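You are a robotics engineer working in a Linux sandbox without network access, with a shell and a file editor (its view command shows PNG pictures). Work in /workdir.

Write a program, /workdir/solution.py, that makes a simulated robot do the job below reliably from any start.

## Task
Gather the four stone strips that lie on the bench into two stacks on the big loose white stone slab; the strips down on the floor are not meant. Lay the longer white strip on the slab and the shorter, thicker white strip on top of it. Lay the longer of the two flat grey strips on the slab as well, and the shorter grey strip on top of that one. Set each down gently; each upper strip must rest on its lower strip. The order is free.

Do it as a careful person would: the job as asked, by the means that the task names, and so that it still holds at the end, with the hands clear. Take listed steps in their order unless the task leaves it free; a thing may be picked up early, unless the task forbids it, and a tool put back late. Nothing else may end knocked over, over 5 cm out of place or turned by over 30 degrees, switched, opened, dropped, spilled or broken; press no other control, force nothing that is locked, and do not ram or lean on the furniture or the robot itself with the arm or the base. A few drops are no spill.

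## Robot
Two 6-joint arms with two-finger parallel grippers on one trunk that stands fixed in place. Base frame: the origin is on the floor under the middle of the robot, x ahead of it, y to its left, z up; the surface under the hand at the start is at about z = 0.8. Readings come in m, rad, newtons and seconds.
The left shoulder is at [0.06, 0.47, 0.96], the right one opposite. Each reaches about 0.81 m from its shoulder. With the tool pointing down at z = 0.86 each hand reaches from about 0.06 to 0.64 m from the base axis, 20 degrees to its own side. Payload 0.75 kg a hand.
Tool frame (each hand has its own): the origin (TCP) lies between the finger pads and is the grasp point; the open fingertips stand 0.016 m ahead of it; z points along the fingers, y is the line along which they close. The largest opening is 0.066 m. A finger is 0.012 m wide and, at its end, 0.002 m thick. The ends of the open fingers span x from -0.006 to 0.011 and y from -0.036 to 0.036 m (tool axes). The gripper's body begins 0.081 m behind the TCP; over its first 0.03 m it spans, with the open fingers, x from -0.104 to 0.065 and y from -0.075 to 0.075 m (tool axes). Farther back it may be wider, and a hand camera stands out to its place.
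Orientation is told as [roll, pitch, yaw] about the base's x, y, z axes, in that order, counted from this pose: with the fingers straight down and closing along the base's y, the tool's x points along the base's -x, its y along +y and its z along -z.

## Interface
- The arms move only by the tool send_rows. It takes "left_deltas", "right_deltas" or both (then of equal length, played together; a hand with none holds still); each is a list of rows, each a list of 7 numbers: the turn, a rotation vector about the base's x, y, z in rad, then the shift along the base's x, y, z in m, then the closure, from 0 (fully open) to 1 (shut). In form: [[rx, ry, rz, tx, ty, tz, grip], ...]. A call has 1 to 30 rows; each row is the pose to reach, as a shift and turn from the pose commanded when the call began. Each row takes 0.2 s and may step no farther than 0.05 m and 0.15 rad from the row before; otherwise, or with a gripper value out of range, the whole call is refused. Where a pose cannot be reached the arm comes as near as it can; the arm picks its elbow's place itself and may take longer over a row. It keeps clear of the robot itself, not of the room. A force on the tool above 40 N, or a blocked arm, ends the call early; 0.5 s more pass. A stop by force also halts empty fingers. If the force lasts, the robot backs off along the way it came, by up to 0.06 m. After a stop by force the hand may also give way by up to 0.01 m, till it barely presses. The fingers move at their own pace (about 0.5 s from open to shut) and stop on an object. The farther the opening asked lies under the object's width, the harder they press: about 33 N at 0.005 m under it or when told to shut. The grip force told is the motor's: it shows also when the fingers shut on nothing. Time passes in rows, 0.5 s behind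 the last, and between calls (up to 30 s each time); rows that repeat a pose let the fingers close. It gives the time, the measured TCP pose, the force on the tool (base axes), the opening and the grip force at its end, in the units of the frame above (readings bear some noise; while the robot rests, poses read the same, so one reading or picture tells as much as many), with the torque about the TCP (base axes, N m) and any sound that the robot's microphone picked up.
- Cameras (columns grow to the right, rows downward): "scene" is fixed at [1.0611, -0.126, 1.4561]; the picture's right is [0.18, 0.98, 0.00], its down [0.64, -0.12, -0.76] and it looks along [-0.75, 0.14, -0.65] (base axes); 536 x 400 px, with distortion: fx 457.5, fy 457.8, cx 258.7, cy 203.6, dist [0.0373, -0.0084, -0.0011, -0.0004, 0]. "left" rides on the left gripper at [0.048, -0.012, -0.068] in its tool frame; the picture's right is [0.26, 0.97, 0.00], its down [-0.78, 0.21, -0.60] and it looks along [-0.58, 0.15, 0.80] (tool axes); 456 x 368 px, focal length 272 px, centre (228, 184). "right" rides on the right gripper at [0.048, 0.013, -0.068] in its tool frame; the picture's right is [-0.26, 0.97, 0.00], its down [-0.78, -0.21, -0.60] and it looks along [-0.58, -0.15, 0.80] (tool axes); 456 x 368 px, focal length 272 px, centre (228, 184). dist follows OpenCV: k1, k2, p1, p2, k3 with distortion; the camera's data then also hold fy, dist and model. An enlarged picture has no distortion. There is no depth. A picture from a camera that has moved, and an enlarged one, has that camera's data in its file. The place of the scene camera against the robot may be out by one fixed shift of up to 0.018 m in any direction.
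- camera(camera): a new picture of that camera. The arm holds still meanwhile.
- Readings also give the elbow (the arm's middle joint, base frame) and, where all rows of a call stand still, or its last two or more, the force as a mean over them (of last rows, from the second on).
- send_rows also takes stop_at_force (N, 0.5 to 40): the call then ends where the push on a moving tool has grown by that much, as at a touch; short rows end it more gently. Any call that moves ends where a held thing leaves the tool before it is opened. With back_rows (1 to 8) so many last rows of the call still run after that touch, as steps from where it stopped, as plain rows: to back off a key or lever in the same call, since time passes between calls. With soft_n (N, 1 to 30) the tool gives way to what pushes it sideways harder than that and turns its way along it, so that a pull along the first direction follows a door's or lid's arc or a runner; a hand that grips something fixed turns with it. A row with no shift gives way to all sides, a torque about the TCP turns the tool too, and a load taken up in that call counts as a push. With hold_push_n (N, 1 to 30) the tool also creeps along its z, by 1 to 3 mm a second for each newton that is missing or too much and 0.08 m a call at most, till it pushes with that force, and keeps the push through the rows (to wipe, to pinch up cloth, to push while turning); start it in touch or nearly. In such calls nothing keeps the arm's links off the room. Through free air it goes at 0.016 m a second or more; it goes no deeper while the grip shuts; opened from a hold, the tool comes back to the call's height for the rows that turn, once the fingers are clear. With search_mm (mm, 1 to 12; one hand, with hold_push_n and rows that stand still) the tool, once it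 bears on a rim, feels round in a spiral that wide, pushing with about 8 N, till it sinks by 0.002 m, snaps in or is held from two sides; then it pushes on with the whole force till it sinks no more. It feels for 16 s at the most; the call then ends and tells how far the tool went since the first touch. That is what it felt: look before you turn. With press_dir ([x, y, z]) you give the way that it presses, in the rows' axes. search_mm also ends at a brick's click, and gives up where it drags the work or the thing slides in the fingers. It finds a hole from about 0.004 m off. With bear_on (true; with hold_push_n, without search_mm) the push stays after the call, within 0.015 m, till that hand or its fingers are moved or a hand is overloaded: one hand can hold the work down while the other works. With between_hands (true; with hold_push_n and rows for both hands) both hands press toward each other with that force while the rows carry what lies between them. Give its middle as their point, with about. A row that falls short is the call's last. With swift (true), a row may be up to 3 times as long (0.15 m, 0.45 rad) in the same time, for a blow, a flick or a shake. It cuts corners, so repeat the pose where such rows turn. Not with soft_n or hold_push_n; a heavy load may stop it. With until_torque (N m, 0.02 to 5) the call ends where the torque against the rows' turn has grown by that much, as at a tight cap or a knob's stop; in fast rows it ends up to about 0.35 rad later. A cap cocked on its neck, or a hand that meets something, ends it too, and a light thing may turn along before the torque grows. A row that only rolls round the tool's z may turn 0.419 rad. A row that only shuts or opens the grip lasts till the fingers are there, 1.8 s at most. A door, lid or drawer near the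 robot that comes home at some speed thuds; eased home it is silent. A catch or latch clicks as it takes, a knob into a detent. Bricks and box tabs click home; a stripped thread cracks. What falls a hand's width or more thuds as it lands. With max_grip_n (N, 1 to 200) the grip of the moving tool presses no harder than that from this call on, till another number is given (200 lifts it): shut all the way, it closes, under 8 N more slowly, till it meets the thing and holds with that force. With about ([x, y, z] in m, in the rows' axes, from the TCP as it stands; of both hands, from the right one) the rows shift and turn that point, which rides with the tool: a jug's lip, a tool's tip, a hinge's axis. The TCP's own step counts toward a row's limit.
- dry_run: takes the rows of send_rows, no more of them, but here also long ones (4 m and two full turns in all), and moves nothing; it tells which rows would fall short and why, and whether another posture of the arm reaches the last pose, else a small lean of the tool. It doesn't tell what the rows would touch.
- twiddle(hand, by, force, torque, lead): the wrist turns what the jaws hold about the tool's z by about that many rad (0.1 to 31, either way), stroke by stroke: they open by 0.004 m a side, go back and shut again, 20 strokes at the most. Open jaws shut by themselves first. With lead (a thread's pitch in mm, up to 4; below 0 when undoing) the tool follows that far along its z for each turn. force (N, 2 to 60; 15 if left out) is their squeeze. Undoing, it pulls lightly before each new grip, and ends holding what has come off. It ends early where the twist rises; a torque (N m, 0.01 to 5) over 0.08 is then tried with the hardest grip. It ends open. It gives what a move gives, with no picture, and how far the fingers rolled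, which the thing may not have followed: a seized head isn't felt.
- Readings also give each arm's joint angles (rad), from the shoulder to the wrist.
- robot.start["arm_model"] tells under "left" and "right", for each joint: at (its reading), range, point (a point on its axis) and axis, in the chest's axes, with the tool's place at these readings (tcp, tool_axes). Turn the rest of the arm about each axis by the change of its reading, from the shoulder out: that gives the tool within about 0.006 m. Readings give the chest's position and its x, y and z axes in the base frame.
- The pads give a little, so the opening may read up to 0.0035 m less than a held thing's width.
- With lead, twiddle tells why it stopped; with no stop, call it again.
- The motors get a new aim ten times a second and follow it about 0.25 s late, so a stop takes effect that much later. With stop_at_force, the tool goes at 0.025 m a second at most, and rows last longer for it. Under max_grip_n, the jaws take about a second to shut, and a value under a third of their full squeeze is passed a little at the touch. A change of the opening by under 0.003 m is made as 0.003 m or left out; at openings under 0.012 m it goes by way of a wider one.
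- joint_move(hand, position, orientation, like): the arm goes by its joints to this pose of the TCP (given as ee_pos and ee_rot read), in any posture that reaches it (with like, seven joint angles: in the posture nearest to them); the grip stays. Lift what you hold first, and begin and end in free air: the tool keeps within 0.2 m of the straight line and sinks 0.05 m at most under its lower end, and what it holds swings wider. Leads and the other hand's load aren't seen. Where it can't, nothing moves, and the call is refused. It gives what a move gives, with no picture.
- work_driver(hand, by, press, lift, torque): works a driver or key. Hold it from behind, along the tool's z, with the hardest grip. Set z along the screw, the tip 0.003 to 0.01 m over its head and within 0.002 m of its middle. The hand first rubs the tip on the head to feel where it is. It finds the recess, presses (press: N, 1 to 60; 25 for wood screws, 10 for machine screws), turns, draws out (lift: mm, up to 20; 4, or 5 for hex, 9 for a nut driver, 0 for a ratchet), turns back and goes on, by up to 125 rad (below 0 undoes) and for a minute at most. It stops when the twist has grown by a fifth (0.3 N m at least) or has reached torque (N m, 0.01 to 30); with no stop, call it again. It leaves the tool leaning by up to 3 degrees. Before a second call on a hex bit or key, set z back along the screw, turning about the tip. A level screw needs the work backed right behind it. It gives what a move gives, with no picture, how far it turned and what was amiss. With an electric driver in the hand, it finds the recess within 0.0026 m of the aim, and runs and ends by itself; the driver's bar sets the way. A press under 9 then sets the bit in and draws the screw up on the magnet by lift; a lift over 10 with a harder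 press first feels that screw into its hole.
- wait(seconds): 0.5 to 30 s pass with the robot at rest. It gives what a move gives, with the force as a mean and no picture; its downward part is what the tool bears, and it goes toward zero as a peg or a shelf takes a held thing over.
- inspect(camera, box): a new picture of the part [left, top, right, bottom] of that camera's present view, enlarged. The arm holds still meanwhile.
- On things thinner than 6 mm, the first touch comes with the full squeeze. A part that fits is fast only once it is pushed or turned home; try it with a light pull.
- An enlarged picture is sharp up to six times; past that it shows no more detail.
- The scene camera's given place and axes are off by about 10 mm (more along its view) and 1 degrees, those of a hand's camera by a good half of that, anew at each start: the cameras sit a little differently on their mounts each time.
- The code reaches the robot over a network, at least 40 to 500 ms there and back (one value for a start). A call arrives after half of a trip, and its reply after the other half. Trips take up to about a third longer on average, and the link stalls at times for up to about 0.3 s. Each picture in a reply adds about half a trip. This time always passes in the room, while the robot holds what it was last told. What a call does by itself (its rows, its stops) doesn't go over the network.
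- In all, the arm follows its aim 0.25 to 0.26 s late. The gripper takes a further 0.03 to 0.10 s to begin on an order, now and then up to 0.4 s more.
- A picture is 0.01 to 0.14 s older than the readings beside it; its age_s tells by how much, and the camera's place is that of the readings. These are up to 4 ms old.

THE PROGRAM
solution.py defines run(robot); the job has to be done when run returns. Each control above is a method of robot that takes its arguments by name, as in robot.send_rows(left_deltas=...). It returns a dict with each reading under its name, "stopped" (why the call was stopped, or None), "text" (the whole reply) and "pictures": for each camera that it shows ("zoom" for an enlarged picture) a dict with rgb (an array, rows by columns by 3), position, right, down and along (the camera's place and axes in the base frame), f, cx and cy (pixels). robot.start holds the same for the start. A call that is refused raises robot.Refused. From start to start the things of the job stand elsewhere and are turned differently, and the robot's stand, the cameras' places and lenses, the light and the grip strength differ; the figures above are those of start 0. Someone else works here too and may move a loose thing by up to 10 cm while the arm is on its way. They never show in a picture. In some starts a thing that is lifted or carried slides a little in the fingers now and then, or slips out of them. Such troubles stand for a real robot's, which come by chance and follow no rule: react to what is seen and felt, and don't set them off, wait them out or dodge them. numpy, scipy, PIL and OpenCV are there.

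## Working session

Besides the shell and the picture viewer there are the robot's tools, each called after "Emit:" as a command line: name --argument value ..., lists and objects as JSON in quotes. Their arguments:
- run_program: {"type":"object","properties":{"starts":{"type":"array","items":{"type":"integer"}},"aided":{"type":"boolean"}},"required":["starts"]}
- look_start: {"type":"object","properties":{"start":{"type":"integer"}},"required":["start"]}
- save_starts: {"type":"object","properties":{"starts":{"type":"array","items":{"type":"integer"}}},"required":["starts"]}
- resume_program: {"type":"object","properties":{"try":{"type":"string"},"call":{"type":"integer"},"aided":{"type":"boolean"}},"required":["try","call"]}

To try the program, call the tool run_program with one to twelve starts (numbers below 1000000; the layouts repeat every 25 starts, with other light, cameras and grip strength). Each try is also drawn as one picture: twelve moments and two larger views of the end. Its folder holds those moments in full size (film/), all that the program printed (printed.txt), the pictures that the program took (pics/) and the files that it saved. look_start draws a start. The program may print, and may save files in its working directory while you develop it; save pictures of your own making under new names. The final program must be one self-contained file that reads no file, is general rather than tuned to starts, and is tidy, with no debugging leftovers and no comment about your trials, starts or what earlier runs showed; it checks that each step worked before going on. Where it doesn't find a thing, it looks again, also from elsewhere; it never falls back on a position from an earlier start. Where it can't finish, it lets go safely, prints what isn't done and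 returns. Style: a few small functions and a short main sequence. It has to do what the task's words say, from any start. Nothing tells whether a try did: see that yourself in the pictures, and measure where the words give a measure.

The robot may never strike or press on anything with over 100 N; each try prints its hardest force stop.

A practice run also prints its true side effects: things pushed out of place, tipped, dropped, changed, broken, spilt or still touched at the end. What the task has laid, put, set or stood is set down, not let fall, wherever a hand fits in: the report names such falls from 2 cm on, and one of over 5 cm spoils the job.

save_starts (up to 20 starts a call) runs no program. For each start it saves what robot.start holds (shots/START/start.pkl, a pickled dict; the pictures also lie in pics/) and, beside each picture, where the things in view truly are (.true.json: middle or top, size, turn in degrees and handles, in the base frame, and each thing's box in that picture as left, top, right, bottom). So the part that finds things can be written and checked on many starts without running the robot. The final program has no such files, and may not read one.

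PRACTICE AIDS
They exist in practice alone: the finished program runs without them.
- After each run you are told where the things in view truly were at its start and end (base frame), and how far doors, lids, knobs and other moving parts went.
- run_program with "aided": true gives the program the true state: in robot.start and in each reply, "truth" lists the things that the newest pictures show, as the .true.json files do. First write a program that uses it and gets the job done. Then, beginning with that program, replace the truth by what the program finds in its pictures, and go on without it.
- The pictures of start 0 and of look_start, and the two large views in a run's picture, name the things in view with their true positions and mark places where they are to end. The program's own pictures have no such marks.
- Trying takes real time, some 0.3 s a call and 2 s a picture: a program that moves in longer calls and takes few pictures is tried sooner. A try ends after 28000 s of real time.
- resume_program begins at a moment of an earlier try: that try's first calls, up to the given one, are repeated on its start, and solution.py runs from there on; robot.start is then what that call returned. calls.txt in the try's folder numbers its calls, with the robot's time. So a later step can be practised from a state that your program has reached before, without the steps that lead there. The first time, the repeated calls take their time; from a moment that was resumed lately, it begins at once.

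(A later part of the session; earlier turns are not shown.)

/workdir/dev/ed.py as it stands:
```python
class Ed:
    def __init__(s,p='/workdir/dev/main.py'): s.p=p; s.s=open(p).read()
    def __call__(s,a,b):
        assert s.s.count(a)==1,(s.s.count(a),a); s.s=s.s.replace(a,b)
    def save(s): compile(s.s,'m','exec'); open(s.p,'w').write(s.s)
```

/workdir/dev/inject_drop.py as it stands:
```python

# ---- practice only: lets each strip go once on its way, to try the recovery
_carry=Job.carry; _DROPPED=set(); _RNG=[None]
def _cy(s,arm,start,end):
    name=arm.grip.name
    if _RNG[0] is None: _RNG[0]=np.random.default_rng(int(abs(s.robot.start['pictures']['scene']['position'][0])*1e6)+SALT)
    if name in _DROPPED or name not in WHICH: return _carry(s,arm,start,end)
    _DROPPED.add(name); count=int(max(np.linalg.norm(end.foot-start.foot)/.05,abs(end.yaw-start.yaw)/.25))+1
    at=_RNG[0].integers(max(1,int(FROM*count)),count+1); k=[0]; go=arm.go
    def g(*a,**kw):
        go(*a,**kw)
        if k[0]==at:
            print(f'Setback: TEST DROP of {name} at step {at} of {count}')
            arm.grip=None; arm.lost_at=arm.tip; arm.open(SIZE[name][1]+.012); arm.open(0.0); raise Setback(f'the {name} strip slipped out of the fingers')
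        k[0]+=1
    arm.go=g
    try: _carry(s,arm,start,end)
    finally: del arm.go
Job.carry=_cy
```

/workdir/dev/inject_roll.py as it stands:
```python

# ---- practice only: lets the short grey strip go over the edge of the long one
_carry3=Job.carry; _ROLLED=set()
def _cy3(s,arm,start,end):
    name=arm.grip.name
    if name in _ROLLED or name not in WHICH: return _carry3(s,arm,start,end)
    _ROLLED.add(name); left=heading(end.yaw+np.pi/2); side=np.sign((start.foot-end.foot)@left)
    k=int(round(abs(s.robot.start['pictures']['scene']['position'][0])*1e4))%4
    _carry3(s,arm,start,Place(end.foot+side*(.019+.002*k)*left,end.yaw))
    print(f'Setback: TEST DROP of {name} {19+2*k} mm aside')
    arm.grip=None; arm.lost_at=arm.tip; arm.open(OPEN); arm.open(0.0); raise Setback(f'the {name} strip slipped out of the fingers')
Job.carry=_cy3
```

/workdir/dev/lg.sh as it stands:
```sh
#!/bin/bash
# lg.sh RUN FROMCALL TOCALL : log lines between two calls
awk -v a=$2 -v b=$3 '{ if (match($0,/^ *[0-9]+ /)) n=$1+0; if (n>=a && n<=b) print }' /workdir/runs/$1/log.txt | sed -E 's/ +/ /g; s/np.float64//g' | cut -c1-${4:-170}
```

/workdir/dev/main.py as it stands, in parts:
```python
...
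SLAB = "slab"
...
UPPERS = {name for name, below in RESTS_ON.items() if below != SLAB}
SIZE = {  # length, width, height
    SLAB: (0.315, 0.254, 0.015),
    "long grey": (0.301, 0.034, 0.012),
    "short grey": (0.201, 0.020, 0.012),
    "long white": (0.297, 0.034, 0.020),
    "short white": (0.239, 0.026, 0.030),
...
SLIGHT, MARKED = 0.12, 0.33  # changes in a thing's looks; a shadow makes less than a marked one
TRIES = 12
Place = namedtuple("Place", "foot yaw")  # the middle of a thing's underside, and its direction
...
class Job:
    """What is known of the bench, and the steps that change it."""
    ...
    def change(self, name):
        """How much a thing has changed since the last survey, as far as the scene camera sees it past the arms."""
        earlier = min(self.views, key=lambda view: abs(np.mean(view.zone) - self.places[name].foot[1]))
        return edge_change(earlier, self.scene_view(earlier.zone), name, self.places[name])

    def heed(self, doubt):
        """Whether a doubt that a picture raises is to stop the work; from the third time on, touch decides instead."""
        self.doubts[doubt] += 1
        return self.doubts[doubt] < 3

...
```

View /workdir/runs/028_start209/film.png

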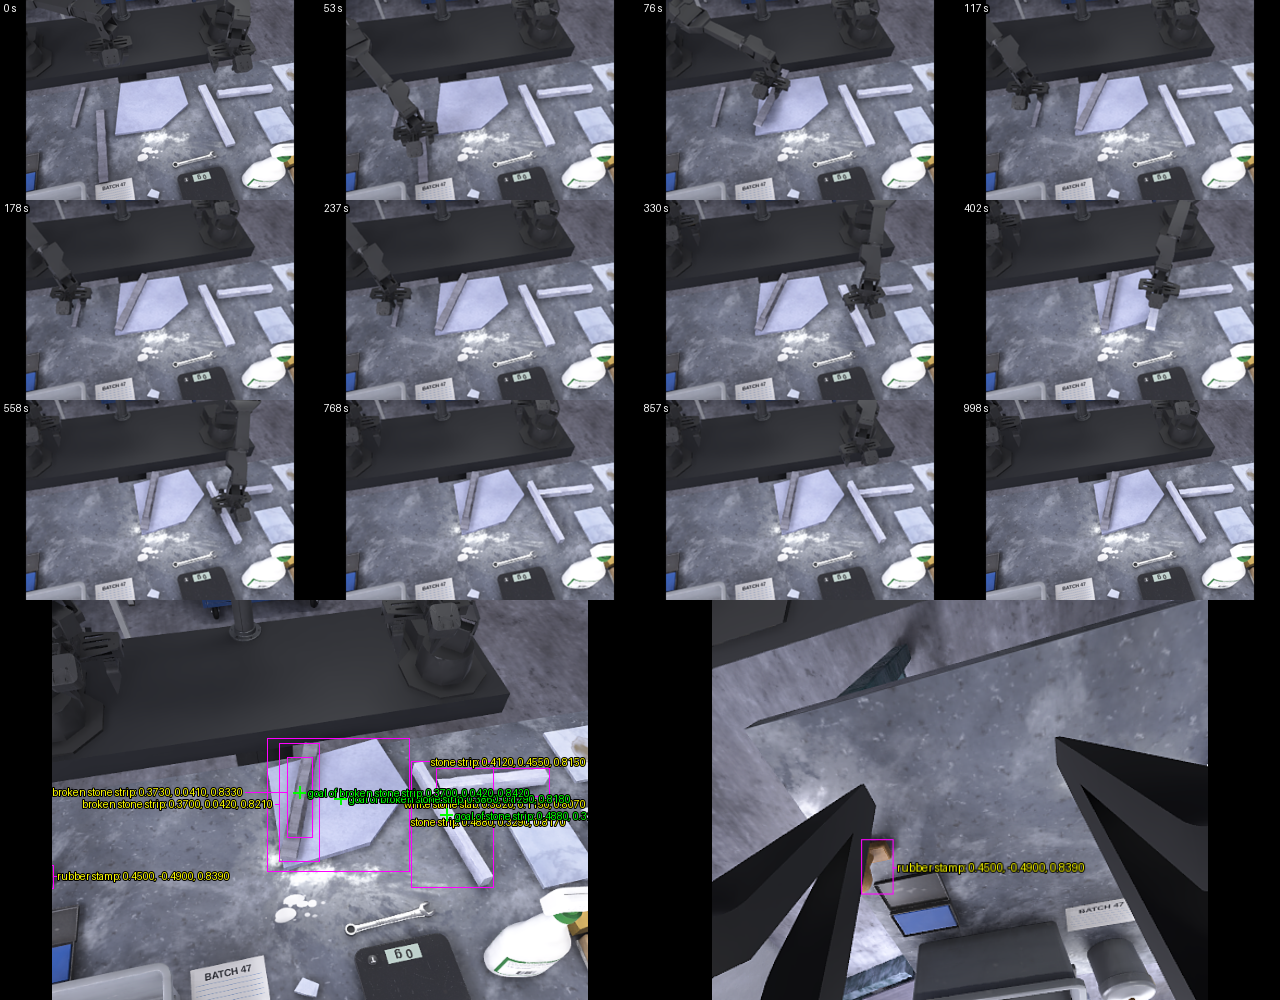

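```bash
cd /workdir/dev; ./lg.sh 028_start210 198 263 170 | grep -v "carry.go\|TRUTH short white"; echo; ./lg.sh 028_start208 202 282 170 | grep -v "carry.go\|feel_down\|TRUTH short white"; python3 -V
```

```text
199 right withdraw.go tip [ 0.2336 -0.2983 1.0462] yaw -0.3 err [ 19. -16. -5.] [ 3.6 1.7 16.2] F [7.4 9.8 5.4] w 0.066 
Setback: TEST SHOVE to [0.436, 0.09, 0.807] 18.0
 CHANGE long white 0.32 call 210
211 left touch_down.feel_down tip [0.4147 0.0773 0.8525] yaw 31.2 err [3. 5. 5.] [-0.5 2. 1.3] F [ 6.2 -7.8 -1. ] w 0.0258 
212 left touch_down.feel_down tip [0.4141 0.0747 0.8482] yaw 30.8 err [-4. -7. -4.] [-1. -0.6 2.5] F [ 3.9 -4.5 0.8] w 0.0258 
213 left touch_down.feel_down tip [0.413 0.0762 0.8414] yaw 30.7 err [-2. -1. -1.] [-1.2 1.5 -1.7] F [ 4. -5.2 -0.6] w 0.0258 
214 left touch_down.feel_down tip [0.4146 0.0769 0.8399] yaw 31.3 err [-3. 2. 5.] [-0.6 1.6 1.5] F [-15.9 17.7 -3.2] w 0.0258 
215 left touch_down.feel_down tip [0.4146 0.0767 0.8378] yaw 31.3 err [-2. -2. -0.] [ 0. -0.2 0.9] F [ 5.8 -6.7 6.8] w 0.0258 
216 left touch_down.feel_down tip [0.4151 0.0764 0.8376] yaw 31.3 err [-2. -3. -0.] [ 0.5 -0.3 2.8] F [ 4.8 -6.4 10.8] w 0.0258 
217 left touch_down.feel_down tip [0.4156 0.0758 0.8374] yaw 31.3 err [-5. -3. -1.] [ 0.4 -0.6 2.8] F [ 6. -9.2 15.6] w 0.0258 
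 TRUTH short grey [0.401, 0.026, 0.833] -136.0 tilt 3 [0.827, 0.84]
 TRUTH short grey [0.406, 0.017, 0.833] -140.0 tilt 0 [0.827, 0.839]
220 left withdraw.rise tip [0.4122 0.0708 0.9005] yaw 31.1 err [ 1. 11. -3.] [ 2. -3.1 3. ] F [ 1.2 0.1 -7.9] w 0.0458 
222 left withdraw.go tip [0.234 0.2975 1.0459] yaw 0.2 err [-33. -0. 4.] [ 4. -2.5 15.9] F [ 8.8 -9.2 4.1] w 0.0658 
226 left survey.search.go tip [0.2169 0.0536 1.044 ] yaw -0.1 err [19. 10. -2.] [-3.1 3.6 -6. ] F [-6.6 18. -9.4] w 0.0658 
229 left survey.search.go tip [0.2229 0.1497 1.0536] yaw -0.3 err [-2. 4. -5.] [ 2.9 -0.3 3.6] F [ 7.3 -15.5 6. ] w 0.0658 
232 left survey.search.go tip [0.2192 0.2485 1.0527] yaw 0.1 err [-10. -4. 2.] [-0.8 -1.5 2.7] F [ 7. -10.7 6.3] w 0.0658 
235 left survey.search.go tip [0.2201 0.3528 1.0558] yaw 0.0 err [-7. -2. -0.] [0.1 2.8 5.8] F [ 9.1 -7.5 5.5] w 0.0658 
238 left survey.search.go tip [0.2187 0.4504 1.0519] yaw -0.4 err [-12. 2. -7.] [-1.3 0.4 1.9] F [ 9.6 -2. 4.4] w 0.0658 
241 left survey.search.go tip [0.2208 0.55 1.0484] yaw -0.2 err [-7. 9. -3.] [ 0.8 -0. -1.6] F [-7.8 -4.7 -6.2] w 0.0658 
244 left survey.search.withdraw.go tip [0.2318 0.3001 1.0283] yaw -0.1 err [16. 14. -2.] [ 1.8 0.1 -1.7] F [-6.1 7.8 -5.1] w 0.0658 
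245 right survey.search.go tip [ 0.219 -0.0537 1.0422] yaw -0.6 err [-24. 7. -11.] [-1. -3.7 -7.8] F [ -6.7 -19.5 -10.3] w 0.066 
248 right survey.search.go tip [ 0.2202 -0.1474 1.0531] yaw -0.2 err [ 9. 3. -3.] [0.2 2.6 3.1] F [ 7.4 15.4 7.4] w 0.066 
251 right survey.search.go tip [ 0.2201 -0.2527 1.056 ] yaw -0.2 err [ 8. -5. -3.] [ 0.1 -2.7 6. ] F [ 8.6 11.6 5.4] w 0.066 
254 right survey.search.go tip [ 0.2194 -0.3515 1.0549] yaw -0.2 err [10. -3. -3.] [-0.6 -1.5 4.9] F [9.1 7.7 5.6] w 0.066 
257 right survey.search.go tip [ 0.2158 -0.4508 1.0516] yaw 0.3 err [5. 0. 5.] [-4.2 -0.8 1.6] F [10. 2.1 6.4] w 0.066 
260 right survey.search.go tip [ 0.2186 -0.5515 1.0516] yaw 0.3 err [11. 5. 5.] [-1.4 -1.5 1.6] F [-7.5 4.4 -8.5] w 0.066 
263 right survey.search.withdraw.go tip [ 0.2328 -0.3007 1.0301] yaw -0.3 err [-24. 0. -5.] [ 2.8 -0.7 0.1] F [-7.1 -8.5 -6.5] w 0.066 
263 SURVEY {'slab': [0.29, 0.15], 'slab@': [0.06, 0.16, 0.06, 0.18, 0.13, 0.17, 0.12, 0.04, 0.03, 0.09, 0.06, 0.14]} checked set()
 short grey [ 0.3786 -0.0273 0.827 ] 32.0 truth [0.406, 0.017, 0.833] -140.0 tilt 0
 long grey [ 0.3786 -0.0273 0.815 ] 32.0 truth [0.397, 0.023, 0.821] -136.0 tilt 0
 short white [0.3892 0.091 0.835 ] -148.5 truth [0.411, 0.071, 0.842] -149.0 tilt 27
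 long white [0.3892 0.091 0.815 ] -148.5 truth [0.386, 0.135, 0.825] 43.0 tilt 0
Not done: the long grey strip doesn't rest on the slab.
Not done: the short grey strip doesn't rest on the long grey strip.
Not done: the long white strip doesn't rest on the slab.
Not done: the short white strip doesn't rest on the long white strip.

 CHANGE long white 0.25 call 211
 TRUTH short grey [0.387, 0.053, 0.833] 41.0 tilt 0 [0.827, 0.839]
219 left withdraw.rise tip [0.4225 0.1006 0.8995] yaw 33.2 err [-0. -1. -2.] [ 3. -2.7 1. ] F [-0.5 1.7 -9. ] w 0.0458 
221 left withdraw.go tip [0.2331 0.2976 1.048 ] yaw 0.0 err [-26. -0. -0.] [ 3.1 -2.4 18. ] F [ 8.6 -9.5 5.2] w 0.0658 
224 SURVEY {'slab': [0.3]} checked set()
 short grey [0.3835 0.0406 0.827 ] -135.2 truth [0.389, 0.051, 0.833] 40.0 tilt 0
 long grey [0.3835 0.0406 0.815 ] -135.2 truth [0.385, 0.061, 0.821] 44.0 tilt 0
 short white [0.3852 0.167 0.835 ] -135.9 truth [0.409, 0.108, 0.844] 32.0 tilt 29
 long white [0.3852 0.167 0.815 ] -135.9 truth [0.389, 0.189, 0.825] -136.0 tilt 0
 slab [0.4047 0.1091 0.8 ] 21.2 truth [0.409, 0.131, 0.807] 21.0 tilt 0
225 right check.go tip [0.3876 0.0564 0.9058] yaw 45.6 err [-18. 21. 1.] [ -2.8 -4.2 -13.2] F [-11.4 -21.4 -3.9] w 0.0654 
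227 right check.tap.go tip [0.3891 0.0593 0.8636] yaw 45.8 err [-3. 8. 4.] [-1.3 -1.3 -5.4] F [2.2 3.8 5.2] w 0.0 
228 right check.tap.go tip [0.3903 0.061 0.8668] yaw 45.6 err [-2. -4. -3.] [-0. 0.3 -2.2] F [-2.4 -5.4 -6.8] w 0.0 
235 right check.rise tip [0.3719 0.0436 0.891 ] yaw 46.0 err [-18. 13. 0.] [-1.9 -0.1 -4. ] F [11.8 19.6 -2.5] w 0.0 
237 right withdraw.rise tip [0.3524 0.0257 0.9462] yaw 46.0 err [-3. 0. -1.] [-0.4 1.5 1.6] F [11.3 17.8 0.3] w 0.02 
239 right withdraw.go tip [ 0.2298 -0.2991 1.0443] yaw -0.5 err [ 4. -21. -9.] [-0.2 0.9 14.3] F [7. 9.2 4.9] w 0.0656 
242 SURVEY {'slab': [0.3]} checked {'short grey'}
 short grey [0.3835 0.0406 0.827 ] -135.2 truth [0.389, 0.051, 0.833] 40.0 tilt 0
 long grey [0.3835 0.0406 0.815 ] -135.2 truth [0.385, 0.061, 0.821] 44.0 tilt 0
 short white [0.3852 0.167 0.835 ] -135.9 truth [0.409, 0.108, 0.845] 32.0 tilt 29
 long white [0.3852 0.167 0.815 ] -135.9 truth [0.389, 0.189, 0.825] -136.0 tilt 0
 slab [0.4042 0.1083 0.8 ] 19.8 truth [0.409, 0.131, 0.807] 21.0 tilt 0
243 left check.go tip [0.3924 0.1916 0.9386] yaw 46.3 err [10. 14. -2.] [-1.7 3.2 -6.4] F [-12.8 10.2 -3.1] w 0.0658 
245 left check.tap.go tip [0.3931 0.19 0.8921] yaw 46.4 err [ 2. 5. -0.] [-1.1 1.6 -2.9] F [ 3.2 -1.1 6. ] w 0.0 
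253 left check.rise tip [0.395 0.1884 0.8941] yaw 46.5 err [ 3. 5. -0.] [ 0.3 -0.4 -3.6] F [ 0.1 0.4 -9.3] w 0.0 
255 left check.tap.go tip [0.3882 0.1939 0.8949] yaw 46.5 err [-3. -0. 2.] [ 0.6 -0.7 -0.1] F [ 14.3 -12. 0.7] w 0.0 
267 left check.rise tip [0.3876 0.1944 0.8961] yaw 46.4 err [ 3. 3. -0.] [ 0.5 -0.8 -2.2] F [-0.4 0.9 -9.4] w 0.0 
269 left check.tap.go tip [0.401 0.1822 0.8959] yaw 46.4 err [ 1. 4. -0.] [0.3 0. 0.9] F [-12.8 12.5 -2.6] w 0.0 
280 left check.rise tip [0.4004 0.1815 0.8949] yaw 46.7 err [3. 0. 3.] [ 0.9 -0.5 -3.5] F [-0.9 0.1 -9.1] w 0.0 
Setback: the short white strip isn't on the long white strip.
282 left withdraw.rise tip [0.4023 0.1802 0.9556] yaw 46.6 err [ 1. 1. -2.] [ 1.6 -1.6 0. ] F [-1. 0.5 -9. ] w 0.02 
Python 3.13.15
```

```bash
cd /workdir/dev; python3 - <<'E'
from ed import Ed
rep=Ed()
rep("""    "rolled short grey": (0.201, 0.012, 0.020),
    "rolled short white": (0.239, 0.030, 0.026),
}
""","""}
SIZE.update({f"rolled {name}": (length, height, width) for name, (length, width, height) in SIZE.items() if name != SLAB})
""")
rep("""        self.lost_at = None  # where a strip last left the fingers by mishap
""","""        self.lost_at = {}  # where strips last left the fingers by mishap
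""")
rep('''after a slip, a narrow one may have rolled onto its side."""
        return [name, f"rolled {name}"] if name in UPPERS and self.lost_at is not None else [name]
''','''after a slip it may have rolled onto its side."""
        return [name, f"rolled {name}"] if name in self.lost_at else [name]
''')
rep("""            name, self.grip, self.lost_at = self.grip.name, None, self.tip
""","""            name, self.grip = self.grip.name, None
            self.lost_at[name] = self.tip
""")
rep("np.sign((arm.lost_at - place.foot)","np.sign((arm.lost_at[name] - place.foot)")
rep("arm.lost_at = edge + 0.1 * back","arm.lost_at[name] = edge + 0.1 * back")
rep("""        moved = self.change(below) > MARKED and self.heed(f"{name}'s seat moved")
""","""        moved = max(map(self.change, {below, SLAB})) > MARKED and self.heed(f"{name}'s seat moved")
""")
rep.save()
E
sed -i 's/arm.lost_at=arm.tip/arm.lost_at[name]=arm.tip/' inject_drop.py inject_roll.py
cat > /tmp/extra.py <<'E'

_ji=Job.__init__
def _ji2(s,robot):
    _ji(s,robot); s.tries['long grey']=TRIES; s.tries['short grey']=TRIES
    s.arms[0].lost_at['long white']=np.array([.497,.293,.84]); s.homes['long white']=Place(np.array([.495,.289,.8]),np.radians(6.5))
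Job.__init__=_ji2
_se=Job.search
Job.search=lambda s,names: _se(s,names) if any('grey' not in n for n in names) else None
E
cat main.py harness.py /tmp/extra.py resume.py > ../solution.py; sed -n 265,270p ../runs/028_start209/calls.txt | cut -c1-150
```

```text
265 511.1 s send_rows
266 512.8 s send_rows
267 516.6 s send_rows
268 516.9 s inspect
269 517.4 s inspect
270 517.9 s inspect
```

Emit:
resume_program --try "028_start209" --call 267 --aided true

```text
start 209: the program ran to its end; ended at 820 s after 164 calls; force stops 1, the hardest at 40 N; side effects: slab white was pushed out of place; picture: runs/029_start209/film.png
truly, at the start (base frame, m): stone strip middle [0.492, 0.289, 0.81], turned -177.0 degrees; white stone slab middle [0.388, 0.038, 0.807], turned 88.0 degrees; stone strip middle [0.413, 0.45, 0.815], turned 86.0 degrees; broken stone strip middle [0.53, -0.178, 0.806], turned -2.0 degrees; broken stone strip middle [0.339, -0.259, 0.806], turned -14.0 degrees; finished tile middle [0.59, 0.51, 0.805], turned 91.0 degrees; spanner middle [0.665, 0.15, 0.804], turned 94.0 degrees; spray bottle middle [0.78, 0.34, 0.935], turned -100.0 degrees; wax block middle [0.73, 0.5, 0.815], turned 94.0 degrees; bench scale tare button middle [0.734, 0.095, 0.819], slid to -0.0 (shut 0.0, open 0.002); batch card middle [0.72, -0.15, 0.801], turned 90.0 degrees
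truly, at the end (base frame, m): stone strip middle [0.357, 0.176, 0.825], turned 143.0 degrees; white stone slab middle [0.382, 0.115, 0.807], turned 98.0 degrees; stone strip middle [0.355, 0.177, 0.85], turned 143.0 degrees; broken stone strip middle [0.37, 0.042, 0.821], turned -21.0 degrees; broken stone strip middle [0.373, 0.041, 0.833], turned -21.0 degrees; rubber stamp middle [0.45, -0.49, 0.839], turned 90.0 degrees
truly, parts that move: bench scale tare button slides from 0 (shut) to 2 (open) mm: -0 at the start, -0 to -0 on the way, -0 at the end
57 Setback: the long white strip lay on its side.
163 Not done: the long grey strip doesn't rest on the slab.
163 Not done: the short grey strip doesn't rest on the long grey strip.
```

```bash
cd /workdir/dev; cp main.py main_v12.py; cat main.py harness.py > ../solution.py
```

```text
(no output)
```

Emit:
run_program --starts '[169,217,218,219,42,43,44,225,226,227,228,229]' --aided true

```text
start 169: the program ran to its end; ended at 392 s after 215 calls; force stops 0; side effects: none; picture: runs/030_start169/film.png
truly, at the start (base frame, m): stone strip middle [0.483, 0.194, 0.81], turned -4.0 degrees; white stone slab middle [0.483, -0.021, 0.807], turned 96.0 degrees; stone strip middle [0.349, 0.354, 0.815], turned 89.0 degrees; broken stone strip middle [0.474, -0.263, 0.806], turned 180.0 degrees; broken stone strip middle [0.398, -0.385, 0.806], turned 122.0 degrees; spanner middle [0.665, 0.1, 0.804], turned 94.0 degrees
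truly, at the end (base frame, m): stone strip middle [0.447, 0.054, 0.825], turned -25.0 degrees; white stone slab middle [0.484, -0.021, 0.807], turned 96.0 degrees; stone strip middle [0.446, 0.053, 0.85], turned 155.0 degrees; broken stone strip middle [0.453, -0.095, 0.821], turned 158.0 degrees; broken stone strip middle [0.46, -0.092, 0.833], turned 158.0 degrees; rubber stamp middle [0.45, -0.54, 0.839], turned 90.0 degrees
truly, parts that move: bench scale tare button slides from 0 (shut) to 2 (open) mm: -0 at the start, -0 to -0 on the way, -0 at the end

start 217: the program ran to its end; ended at 360 s after 219 calls; force stops 0; side effects: none; picture: runs/030_start217/film.png
truly, at the start (base frame, m): stone strip middle [0.369, 0.243, 0.81], turned 176.0 degrees; white stone slab middle [0.444, 0.006, 0.807], turned -2.0 degrees; stone strip middle [0.357, 0.438, 0.815], turned -169.0 degrees; broken stone strip middle [0.45, -0.21, 0.806], turned -180.0 degrees; broken stone strip middle [0.313, -0.341, 0.806], turned 81.0 degrees; spanner middle [0.665, 0.15, 0.804], turned 94.0 degrees; rubber stamp middle [0.45, -0.49, 0.839], turned 90.0 degrees
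truly, at the end (base frame, m): stone strip middle [0.426, 0.074, 0.825], turned -169.0 degrees; white stone slab middle [0.445, 0.006, 0.807], turned -2.0 degrees; stone strip middle [0.426, 0.073, 0.85], turned -169.0 degrees; broken stone strip middle [0.423, -0.066, 0.821], turned -165.0 degrees; broken stone strip middle [0.42, -0.065, 0.833], turned 15.0 degrees; rubber stamp middle [0.45, -0.49, 0.839], turned 90.0 degrees
truly, parts that move: bench scale tare button slides from 0 (shut) to 2 (open) mm: -0 at the start, -0 to -0 on the way, -0 at the end

start 218: the program ran to its end; ended at 354 s after 198 calls; force stops 0; side effects: none; picture: runs/030_start218/film.png
truly, at the start (base frame, m): stone strip middle [0.363, 0.3, 0.81], turned -16.0 degrees; white stone slab middle [0.457, 0.053, 0.807], turned 80.0 degrees; stone strip middle [0.475, 0.5, 0.815], turned -93.0 degrees; broken stone strip middle [0.494, -0.175, 0.806], turned 5.0 degrees; broken stone strip middle [0.39, -0.286, 0.806], turned 1.0 degrees; rubber stamp middle [0.45, -0.44, 0.839], turned 90.0 degrees; batch card middle [0.72, -0.1, 0.801], turned 90.0 degrees
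truly, at the end (base frame, m): stone strip middle [0.419, 0.108, 0.825], turned 40.0 degrees; white stone slab middle [0.457, 0.053, 0.807], turned 80.0 degrees; stone strip middle [0.427, 0.114, 0.85], turned -140.0 degrees; broken stone strip middle [0.414, -0.003, 0.821], turned 38.0 degrees; broken stone strip middle [0.416, -0.003, 0.833], turned 37.0 degrees; rubber stamp middle [0.45, -0.44, 0.839], turned 90.0 degrees
truly, parts that move: bench scale tare button slides from 0 (shut) to 2 (open) mm: -0 at the start, -0 to -0 on the way, -0 at the end; spray bottle trigger turns from 0 (shut) to 20 (open) degrees: -0 at the start, -0 to -0 on the way, -0 at the end

start 219: the program ran to its end; ended at 342 s after 206 calls; force stops 0; side effects: none; picture: runs/030_start219/film.png
truly, at the start (base frame, m): stone strip middle [0.483, 0.194, 0.81], turned -4.0 degrees; white stone slab middle [0.483, -0.021, 0.807], turned 96.0 degrees; stone strip middle [0.349, 0.354, 0.815], turned 89.0 degrees; broken stone strip middle [0.474, -0.263, 0.806], turned 180.0 degrees; broken stone strip middle [0.398, -0.385, 0.806], turned 122.0 degrees; spanner middle [0.665, 0.1, 0.804], turned 94.0 degrees; rubber stamp middle [0.45, -0.54, 0.839], turned 90.0 degrees; batch card middle [0.72, -0.2, 0.801], turned 90.0 degrees; bench scale tare button middle [0.734, 0.045, 0.819], slid to -0.0 (shut 0.0, open 0.002); ink pad middle [0.59, -0.51, 0.808], turned 90.0 degrees; marble offcut middle [0.751, -0.073, 0.805], turned 64.0 degrees
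truly, at the end (base frame, m): stone strip middle [0.449, 0.056, 0.825], turned -25.0 degrees; white stone slab middle [0.484, -0.021, 0.807], turned 96.0 degrees; stone strip middle [0.455, 0.053, 0.85], turned 155.0 degrees; broken stone strip middle [0.458, -0.097, 0.821], turned 158.0 degrees; broken stone strip middle [0.462, -0.098, 0.833], turned 158.0 degrees; rubber stamp middle [0.45, -0.54, 0.839], turned 90.0 degrees
truly, parts that move: bench scale tare button slides from 0 (shut) to 2 (open) mm: -0 at the start, -0 to -0 on the way, -0 at the end

start 42: the program ran to its end; ended at 369 s after 199 calls; force stops 0; side effects: none; picture: runs/030_start42/film.png
truly, at the start (base frame, m): stone strip middle [0.369, 0.243, 0.81], turned 176.0 degrees; white stone slab middle [0.444, 0.006, 0.807], turned -2.0 degrees; stone strip middle [0.357, 0.438, 0.815], turned -169.0 degrees; broken stone strip middle [0.45, -0.21, 0.806], turned -180.0 degrees; broken stone strip middle [0.313, -0.341, 0.806], turned 81.0 degrees; spanner middle [0.665, 0.15, 0.804], turned 94.0 degrees; batch card middle [0.72, -0.15, 0.801], turned 90.0 degrees; rubber stamp middle [0.45, -0.49, 0.839], turned 90.0 degrees
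truly, at the end (base frame, m): stone strip middle [0.435, 0.065, 0.825], turned -171.0 degrees; white stone slab middle [0.445, 0.006, 0.807], turned -2.0 degrees; stone strip middle [0.433, 0.064, 0.85], turned -171.0 degrees; broken stone strip middle [0.417, -0.054, 0.821], turned -166.0 degrees; broken stone strip middle [0.416, -0.052, 0.833], turned 15.0 degrees; rubber stamp middle [0.45, -0.49, 0.839], turned 90.0 degrees
truly, parts that move: bench scale tare button slides from 0 (shut) to 2 (open) mm: -0 at the start, -0 to -0 on the way, -0 at the end

start 43: the program ran to its end; ended at 379 s after 222 calls; force stops 0; side effects: none; picture: runs/030_start43/film.png
truly, at the start (base frame, m): stone strip middle [0.363, 0.3, 0.81], turned -16.0 degrees; white stone slab middle [0.457, 0.052, 0.807], turned 80.0 degrees; stone strip middle [0.475, 0.5, 0.815], turned -93.0 degrees; broken stone strip middle [0.494, -0.175, 0.806], turned 5.0 degrees; broken stone strip middle [0.39, -0.286, 0.806], turned 1.0 degrees; spanner middle [0.665, 0.2, 0.804], turned 94.0 degrees; finished tile middle [0.59, 0.56, 0.805], turned 91.0 degrees; bench scale tare button middle [0.734, 0.145, 0.819], slid to -0.0 (shut 0.0, open 0.002)
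truly, at the end (base frame, m): stone strip middle [0.417, 0.122, 0.825], turned 37.0 degrees; white stone slab middle [0.457, 0.052, 0.807], turned 80.0 degrees; stone strip middle [0.42, 0.124, 0.85], turned -142.0 degrees; broken stone strip middle [0.409, -0.009, 0.821], turned 23.0 degrees; broken stone strip middle [0.42, 0.0, 0.833], turned 23.0 degrees; rubber stamp middle [0.45, -0.44, 0.839], turned 90.0 degrees
truly, parts that move: bench scale tare button slides from 0 (shut) to 2 (open) mm: -0 at the start, -0 to -0 on the way, -0 at the end; spray bottle trigger turns from 0 (shut) to 20 (open) degrees: -0 at the start, -0 to -0 on the way, -0 at the end
16 Setback: the long grey strip has been moved.

start 44: the program ran to its end; ended at 446 s after 220 calls; force stops 0; side effects: none; picture: runs/030_start44/film.png
truly, at the start (base frame, m): stone strip middle [0.483, 0.194, 0.81], turned -4.0 degrees; white stone slab middle [0.483, -0.021, 0.807], turned 96.0 degrees; stone strip middle [0.349, 0.354, 0.815], turned 89.0 degrees; broken stone strip middle [0.474, -0.263, 0.806], turned 180.0 degrees; broken stone strip middle [0.398, -0.385, 0.806], turned 122.0 degrees
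truly, at the end (base frame, m): stone strip middle [0.441, 0.056, 0.825], turned -23.0 degrees; white stone slab middle [0.484, -0.021, 0.807], turned 96.0 degrees; stone strip middle [0.449, 0.052, 0.85], turned 156.0 degrees; broken stone strip middle [0.453, -0.087, 0.821], turned 160.0 degrees; broken stone strip middle [0.454, -0.088, 0.833], turned 160.0 degrees; rubber stamp middle [0.45, -0.54, 0.839], turned 90.0 degrees
truly, parts that move: bench scale tare button slides from 0 (shut) to 2 (open) mm: -0 at the start, -0 to -0 on the way, -0 at the end
17 Setback: the long grey strip has been moved.

start 225: the program ran to its end; ended at 361 s after 208 calls; force stops 0; side effects: none; picture: runs/030_start225/film.png
truly, at the start (base frame, m): stone strip middle [0.441, 0.219, 0.81], turned 6.0 degrees; white stone slab middle [0.444, -0.022, 0.807], turned 169.0 degrees; stone strip middle [0.522, 0.31, 0.815], turned 7.0 degrees; broken stone strip middle [0.466, -0.249, 0.806], turned 10.0 degrees; broken stone strip middle [0.394, -0.345, 0.806], turned -177.0 degrees; spanner middle [0.665, 0.15, 0.804], turned 94.0 degrees; bench scale tare button middle [0.734, 0.095, 0.819], slid to -0.0 (shut 0.0, open 0.002); spray bottle middle [0.78, 0.34, 0.935], turned -100.0 degrees; finished tile middle [0.59, 0.51, 0.805], turned 91.0 degrees; rubber stamp middle [0.45, -0.49, 0.839], turned 90.0 degrees; marble offcut middle [0.751, -0.023, 0.805], turned 64.0 degrees
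truly, at the end (base frame, m): stone strip middle [0.432, 0.025, 0.825], turned 3.0 degrees; white stone slab middle [0.444, -0.022, 0.807], turned 169.0 degrees; stone strip middle [0.437, 0.024, 0.85], turned 3.0 degrees; broken stone strip middle [0.407, -0.079, 0.821], turned 5.0 degrees; broken stone strip middle [0.41, -0.078, 0.833], turned -174.0 degrees; rubber stamp middle [0.45, -0.49, 0.839], turned 90.0 degrees
truly, parts that move: bench scale tare button slides from 0 (shut) to 2 (open) mm: -0 at the start, -0 to -0 on the way, -0 at the end

start 226: the program ran to its end; ended at 425 s after 221 calls; force stops 0; side effects: none; picture: runs/030_start226/film.png
truly, at the start (base frame, m): stone strip middle [0.4, 0.25, 0.81], turned 180.0 degrees; white stone slab middle [0.383, 0.016, 0.807], turned 158.0 degrees; stone strip middle [0.286, 0.4, 0.815], turned -77.0 degrees; broken stone strip middle [0.476, -0.242, 0.806], turned -7.0 degrees; broken stone strip middle [0.346, -0.397, 0.806], turned 14.0 degrees; rubber stamp middle [0.4, -0.49, 0.839], turned 90.0 degrees; batch card middle [0.67, -0.15, 0.801], turned 90.0 degrees; ink pad middle [0.54, -0.46, 0.808], turned 90.0 degrees; marble offcut middle [0.701, -0.023, 0.805], turned 64.0 degrees; tile crate middle [0.75, -0.37, 0.86], turned 90.0 degrees
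truly, at the end (base frame, m): stone strip middle [0.392, 0.076, 0.825], turned 176.0 degrees; white stone slab middle [0.383, 0.016, 0.807], turned 158.0 degrees; stone strip middle [0.395, 0.076, 0.85], turned -3.0 degrees; broken stone strip middle [0.37, -0.024, 0.821], turned 3.0 degrees; broken stone strip middle [0.367, -0.022, 0.833], turned 3.0 degrees; rubber stamp middle [0.4, -0.49, 0.839], turned 90.0 degrees; ink pad middle [0.54, -0.46, 0.808], turned 90.0 degrees
truly, parts that move: bench scale tare button slides from 0 (shut) to 2 (open) mm: -0 at the start, -0 to -0 on the way, -0 at the end

start 227: the program ran to its end; ended at 420 s after 264 calls; force stops 0; side effects: none; picture: runs/030_start227/film.png
truly, at the start (base frame, m): stone strip middle [0.477, 0.264, 0.81], turned 177.0 degrees; white stone slab middle [0.401, 0.015, 0.807], turned 177.0 degrees; stone strip middle [0.322, 0.449, 0.815], turned -81.0 degrees; broken stone strip middle [0.452, -0.193, 0.806], turned 5.0 degrees; broken stone strip middle [0.537, -0.294, 0.806], turned 160.0 degrees; spanner middle [0.665, 0.2, 0.804], turned 94.0 degrees; spray bottle trigger middle [0.786, 0.426, 1.025], turned to -0.0 degrees (shut 0.0, open 20.0); finished tile middle [0.59, 0.56, 0.805], turned 91.0 degrees; spray bottle middle [0.78, 0.39, 0.935], turned -100.0 degrees; bench scale tare button middle [0.734, 0.145, 0.819], slid to -0.0 (shut 0.0, open 0.002); rubber stamp middle [0.45, -0.44, 0.839], turned 90.0 degrees; batch card middle [0.72, -0.1, 0.801], turned 90.0 degrees; wax block middle [0.73, 0.55, 0.815], turned 94.0 degrees
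truly, at the end (base frame, m): stone strip middle [0.388, 0.065, 0.825], turned -167.0 degrees; white stone slab middle [0.401, 0.015, 0.807], turned 177.0 degrees; stone strip middle [0.401, 0.066, 0.85], turned -167.0 degrees; broken stone strip middle [0.371, -0.049, 0.821], turned 16.0 degrees; broken stone strip middle [0.369, -0.05, 0.833], turned -165.0 degrees; rubber stamp middle [0.45, -0.44, 0.839], turned 90.0 degrees
truly, parts that move: spray bottle trigger turns from 0 (shut) to 20 (open) degrees: -0 at the start, -0 to -0 on the way, -0 at the end; bench scale tare button slides from 0 (shut) to 2 (open) mm: -0 at the start, -0 to -0 on the way, -0 at the end
155 Setback: the long white strip has been moved.

start 228: the program ran to its end; ended at 375 s after 236 calls; force stops 0; side effects: none; picture: runs/030_start228/film.png
truly, at the start (base frame, m): stone strip middle [0.457, 0.245, 0.81], turned 173.0 degrees; white stone slab middle [0.39, 0.0, 0.807], turned -21.0 degrees; stone strip middle [0.465, 0.451, 0.815], turned -87.0 degrees; broken stone strip middle [0.421, -0.225, 0.806], turned -175.0 degrees; broken stone strip middle [0.493, -0.312, 0.806], turned -176.0 degrees; spanner middle [0.665, 0.15, 0.804], turned 94.0 degrees; rubber stamp middle [0.45, -0.49, 0.839], turned 90.0 degrees; batch card middle [0.72, -0.15, 0.801], turned 90.0 degrees; bench scale tare button middle [0.734, 0.095, 0.819], slid to -0.0 (shut 0.0, open 0.002)
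truly, at the end (base frame, m): stone strip middle [0.395, 0.041, 0.825], turned -178.0 degrees; white stone slab middle [0.39, 0.0, 0.807], turned -21.0 degrees; stone strip middle [0.393, 0.04, 0.85], turned 2.0 degrees; broken stone strip middle [0.373, -0.052, 0.821], turned -179.0 degrees; broken stone strip middle [0.369, -0.053, 0.833], turned -178.0 degrees; rubber stamp middle [0.45, -0.49, 0.839], turned 90.0 degrees
truly, parts that move: bench scale tare button slides from 0 (shut) to 2 (open) mm: -0 at the start, -0 to -0 on the way, -0 at the end; spray bottle trigger turns from 0 (shut) to 20 (open) degrees: -0 at the start, -0 to -0 on the way, -0 at the end
166 Setback: the short white strip slipped out of the fingers.

start 229: the program ran to its end; ended at 342 s after 203 calls; force stops 0; side effects: none; picture: runs/030_start229/film.png
truly, at the start (base frame, m): stone strip middle [0.37, 0.153, 0.81], turned 2.0 degrees; white stone slab middle [0.37, -0.035, 0.807], turned 178.0 degrees; stone strip middle [0.374, 0.395, 0.815], turned 21.0 degrees; broken stone strip middle [0.432, -0.218, 0.806], turned 4.0 degrees; broken stone strip middle [0.392, -0.369, 0.806], turned 44.0 degrees; rubber stamp middle [0.45, -0.49, 0.839], turned 90.0 degrees
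truly, at the end (base frame, m): stone strip middle [0.357, 0.023, 0.825], turned 21.0 degrees; white stone slab middle [0.37, -0.035, 0.807], turned 178.0 degrees; stone strip middle [0.358, 0.022, 0.85], turned 21.0 degrees; broken stone strip middle [0.355, -0.076, 0.821], turned 26.0 degrees; broken stone strip middle [0.356, -0.075, 0.833], turned 26.0 degrees; rubber stamp middle [0.45, -0.49, 0.839], turned 90.0 degrees
truly, parts that move: bench scale tare button slides from 0 (shut) to 2 (open) mm: -0 at the start, -0 to -0 on the way, -0 at the end
```

```bash
cd /workdir/dev; python3 score.py 030; (cat main.py harness.py inject_drop.py; echo "SALT=2; FROM=0.4; WHICH=set(RESTS_ON)") > ../solution.py
```

```text
030_start169 grey: along   -5 across  -5 dz  12 skew   0 | white: along   -0 across  -1 dz  25 skew   0 | Fz max 19.3 | probe shifts [4. 0.]
030_start217 grey: along    3 across  -2 dz  12 skew   0 | white: along    0 across   1 dz  25 skew   0 | Fz max 19.1 | probe shifts [3. 1. 0.]
030_start218 grey: along    2 across  -1 dz  12 skew  -1 | white: along   10 across  -1 dz  25 skew   0 | Fz max 21.2 | probe shifts [1. 1.]
030_start219 grey: along   -4 across  -1 dz  12 skew   0 | white: along    7 across  -0 dz  25 skew   0 | Fz max 19.0 | probe shifts [0. 1.]
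030_start225 grey: along    3 across   1 dz  12 skew   1 | white: along    5 across  -1 dz  25 skew   0 | Fz max 19.3 | probe shifts [1. 0.]
030_start226 grey: along   -3 across   2 dz  12 skew   0 | white: along   -3 across  -0 dz  25 skew   1 | Fz max 25.5 | probe shifts [4. 2. 0.]
030_start227 grey: along   -2 across  -0 dz  12 skew  -1 | white: along  -13 across   2 dz  25 skew   0 | Fz max 19.8 | probe shifts [0. 0.]
030_start228 grey: along    4 across   1 dz  12 skew   1 | white: along    2 across   1 dz  25 skew   0 | Fz max 19.1 | probe shifts [0. 0.]
030_start229 grey: along    1 across   0 dz  12 skew   0 | white: along    1 across  -1 dz  25 skew   0 | Fz max 18.8 | probe shifts [1. 1.]
030_start42 grey: along    0 across  -2 dz  12 skew   1 | white: along    2 across   1 dz  25 skew   0 | Fz max 22.9 | probe shifts [4. 1.]
030_start43 grey: along   14 across   4 dz  12 skew   0 | white: along    4 across  -0 dz  25 skew   1 | Fz max 19.9 | probe shifts [6. 1.]
030_start44 grey: along   -1 across   1 dz  12 skew   0 | white: along    9 across  -1 dz  25 skew  -1 | Fz max 19.5 | probe shifts [0. 0.]
```

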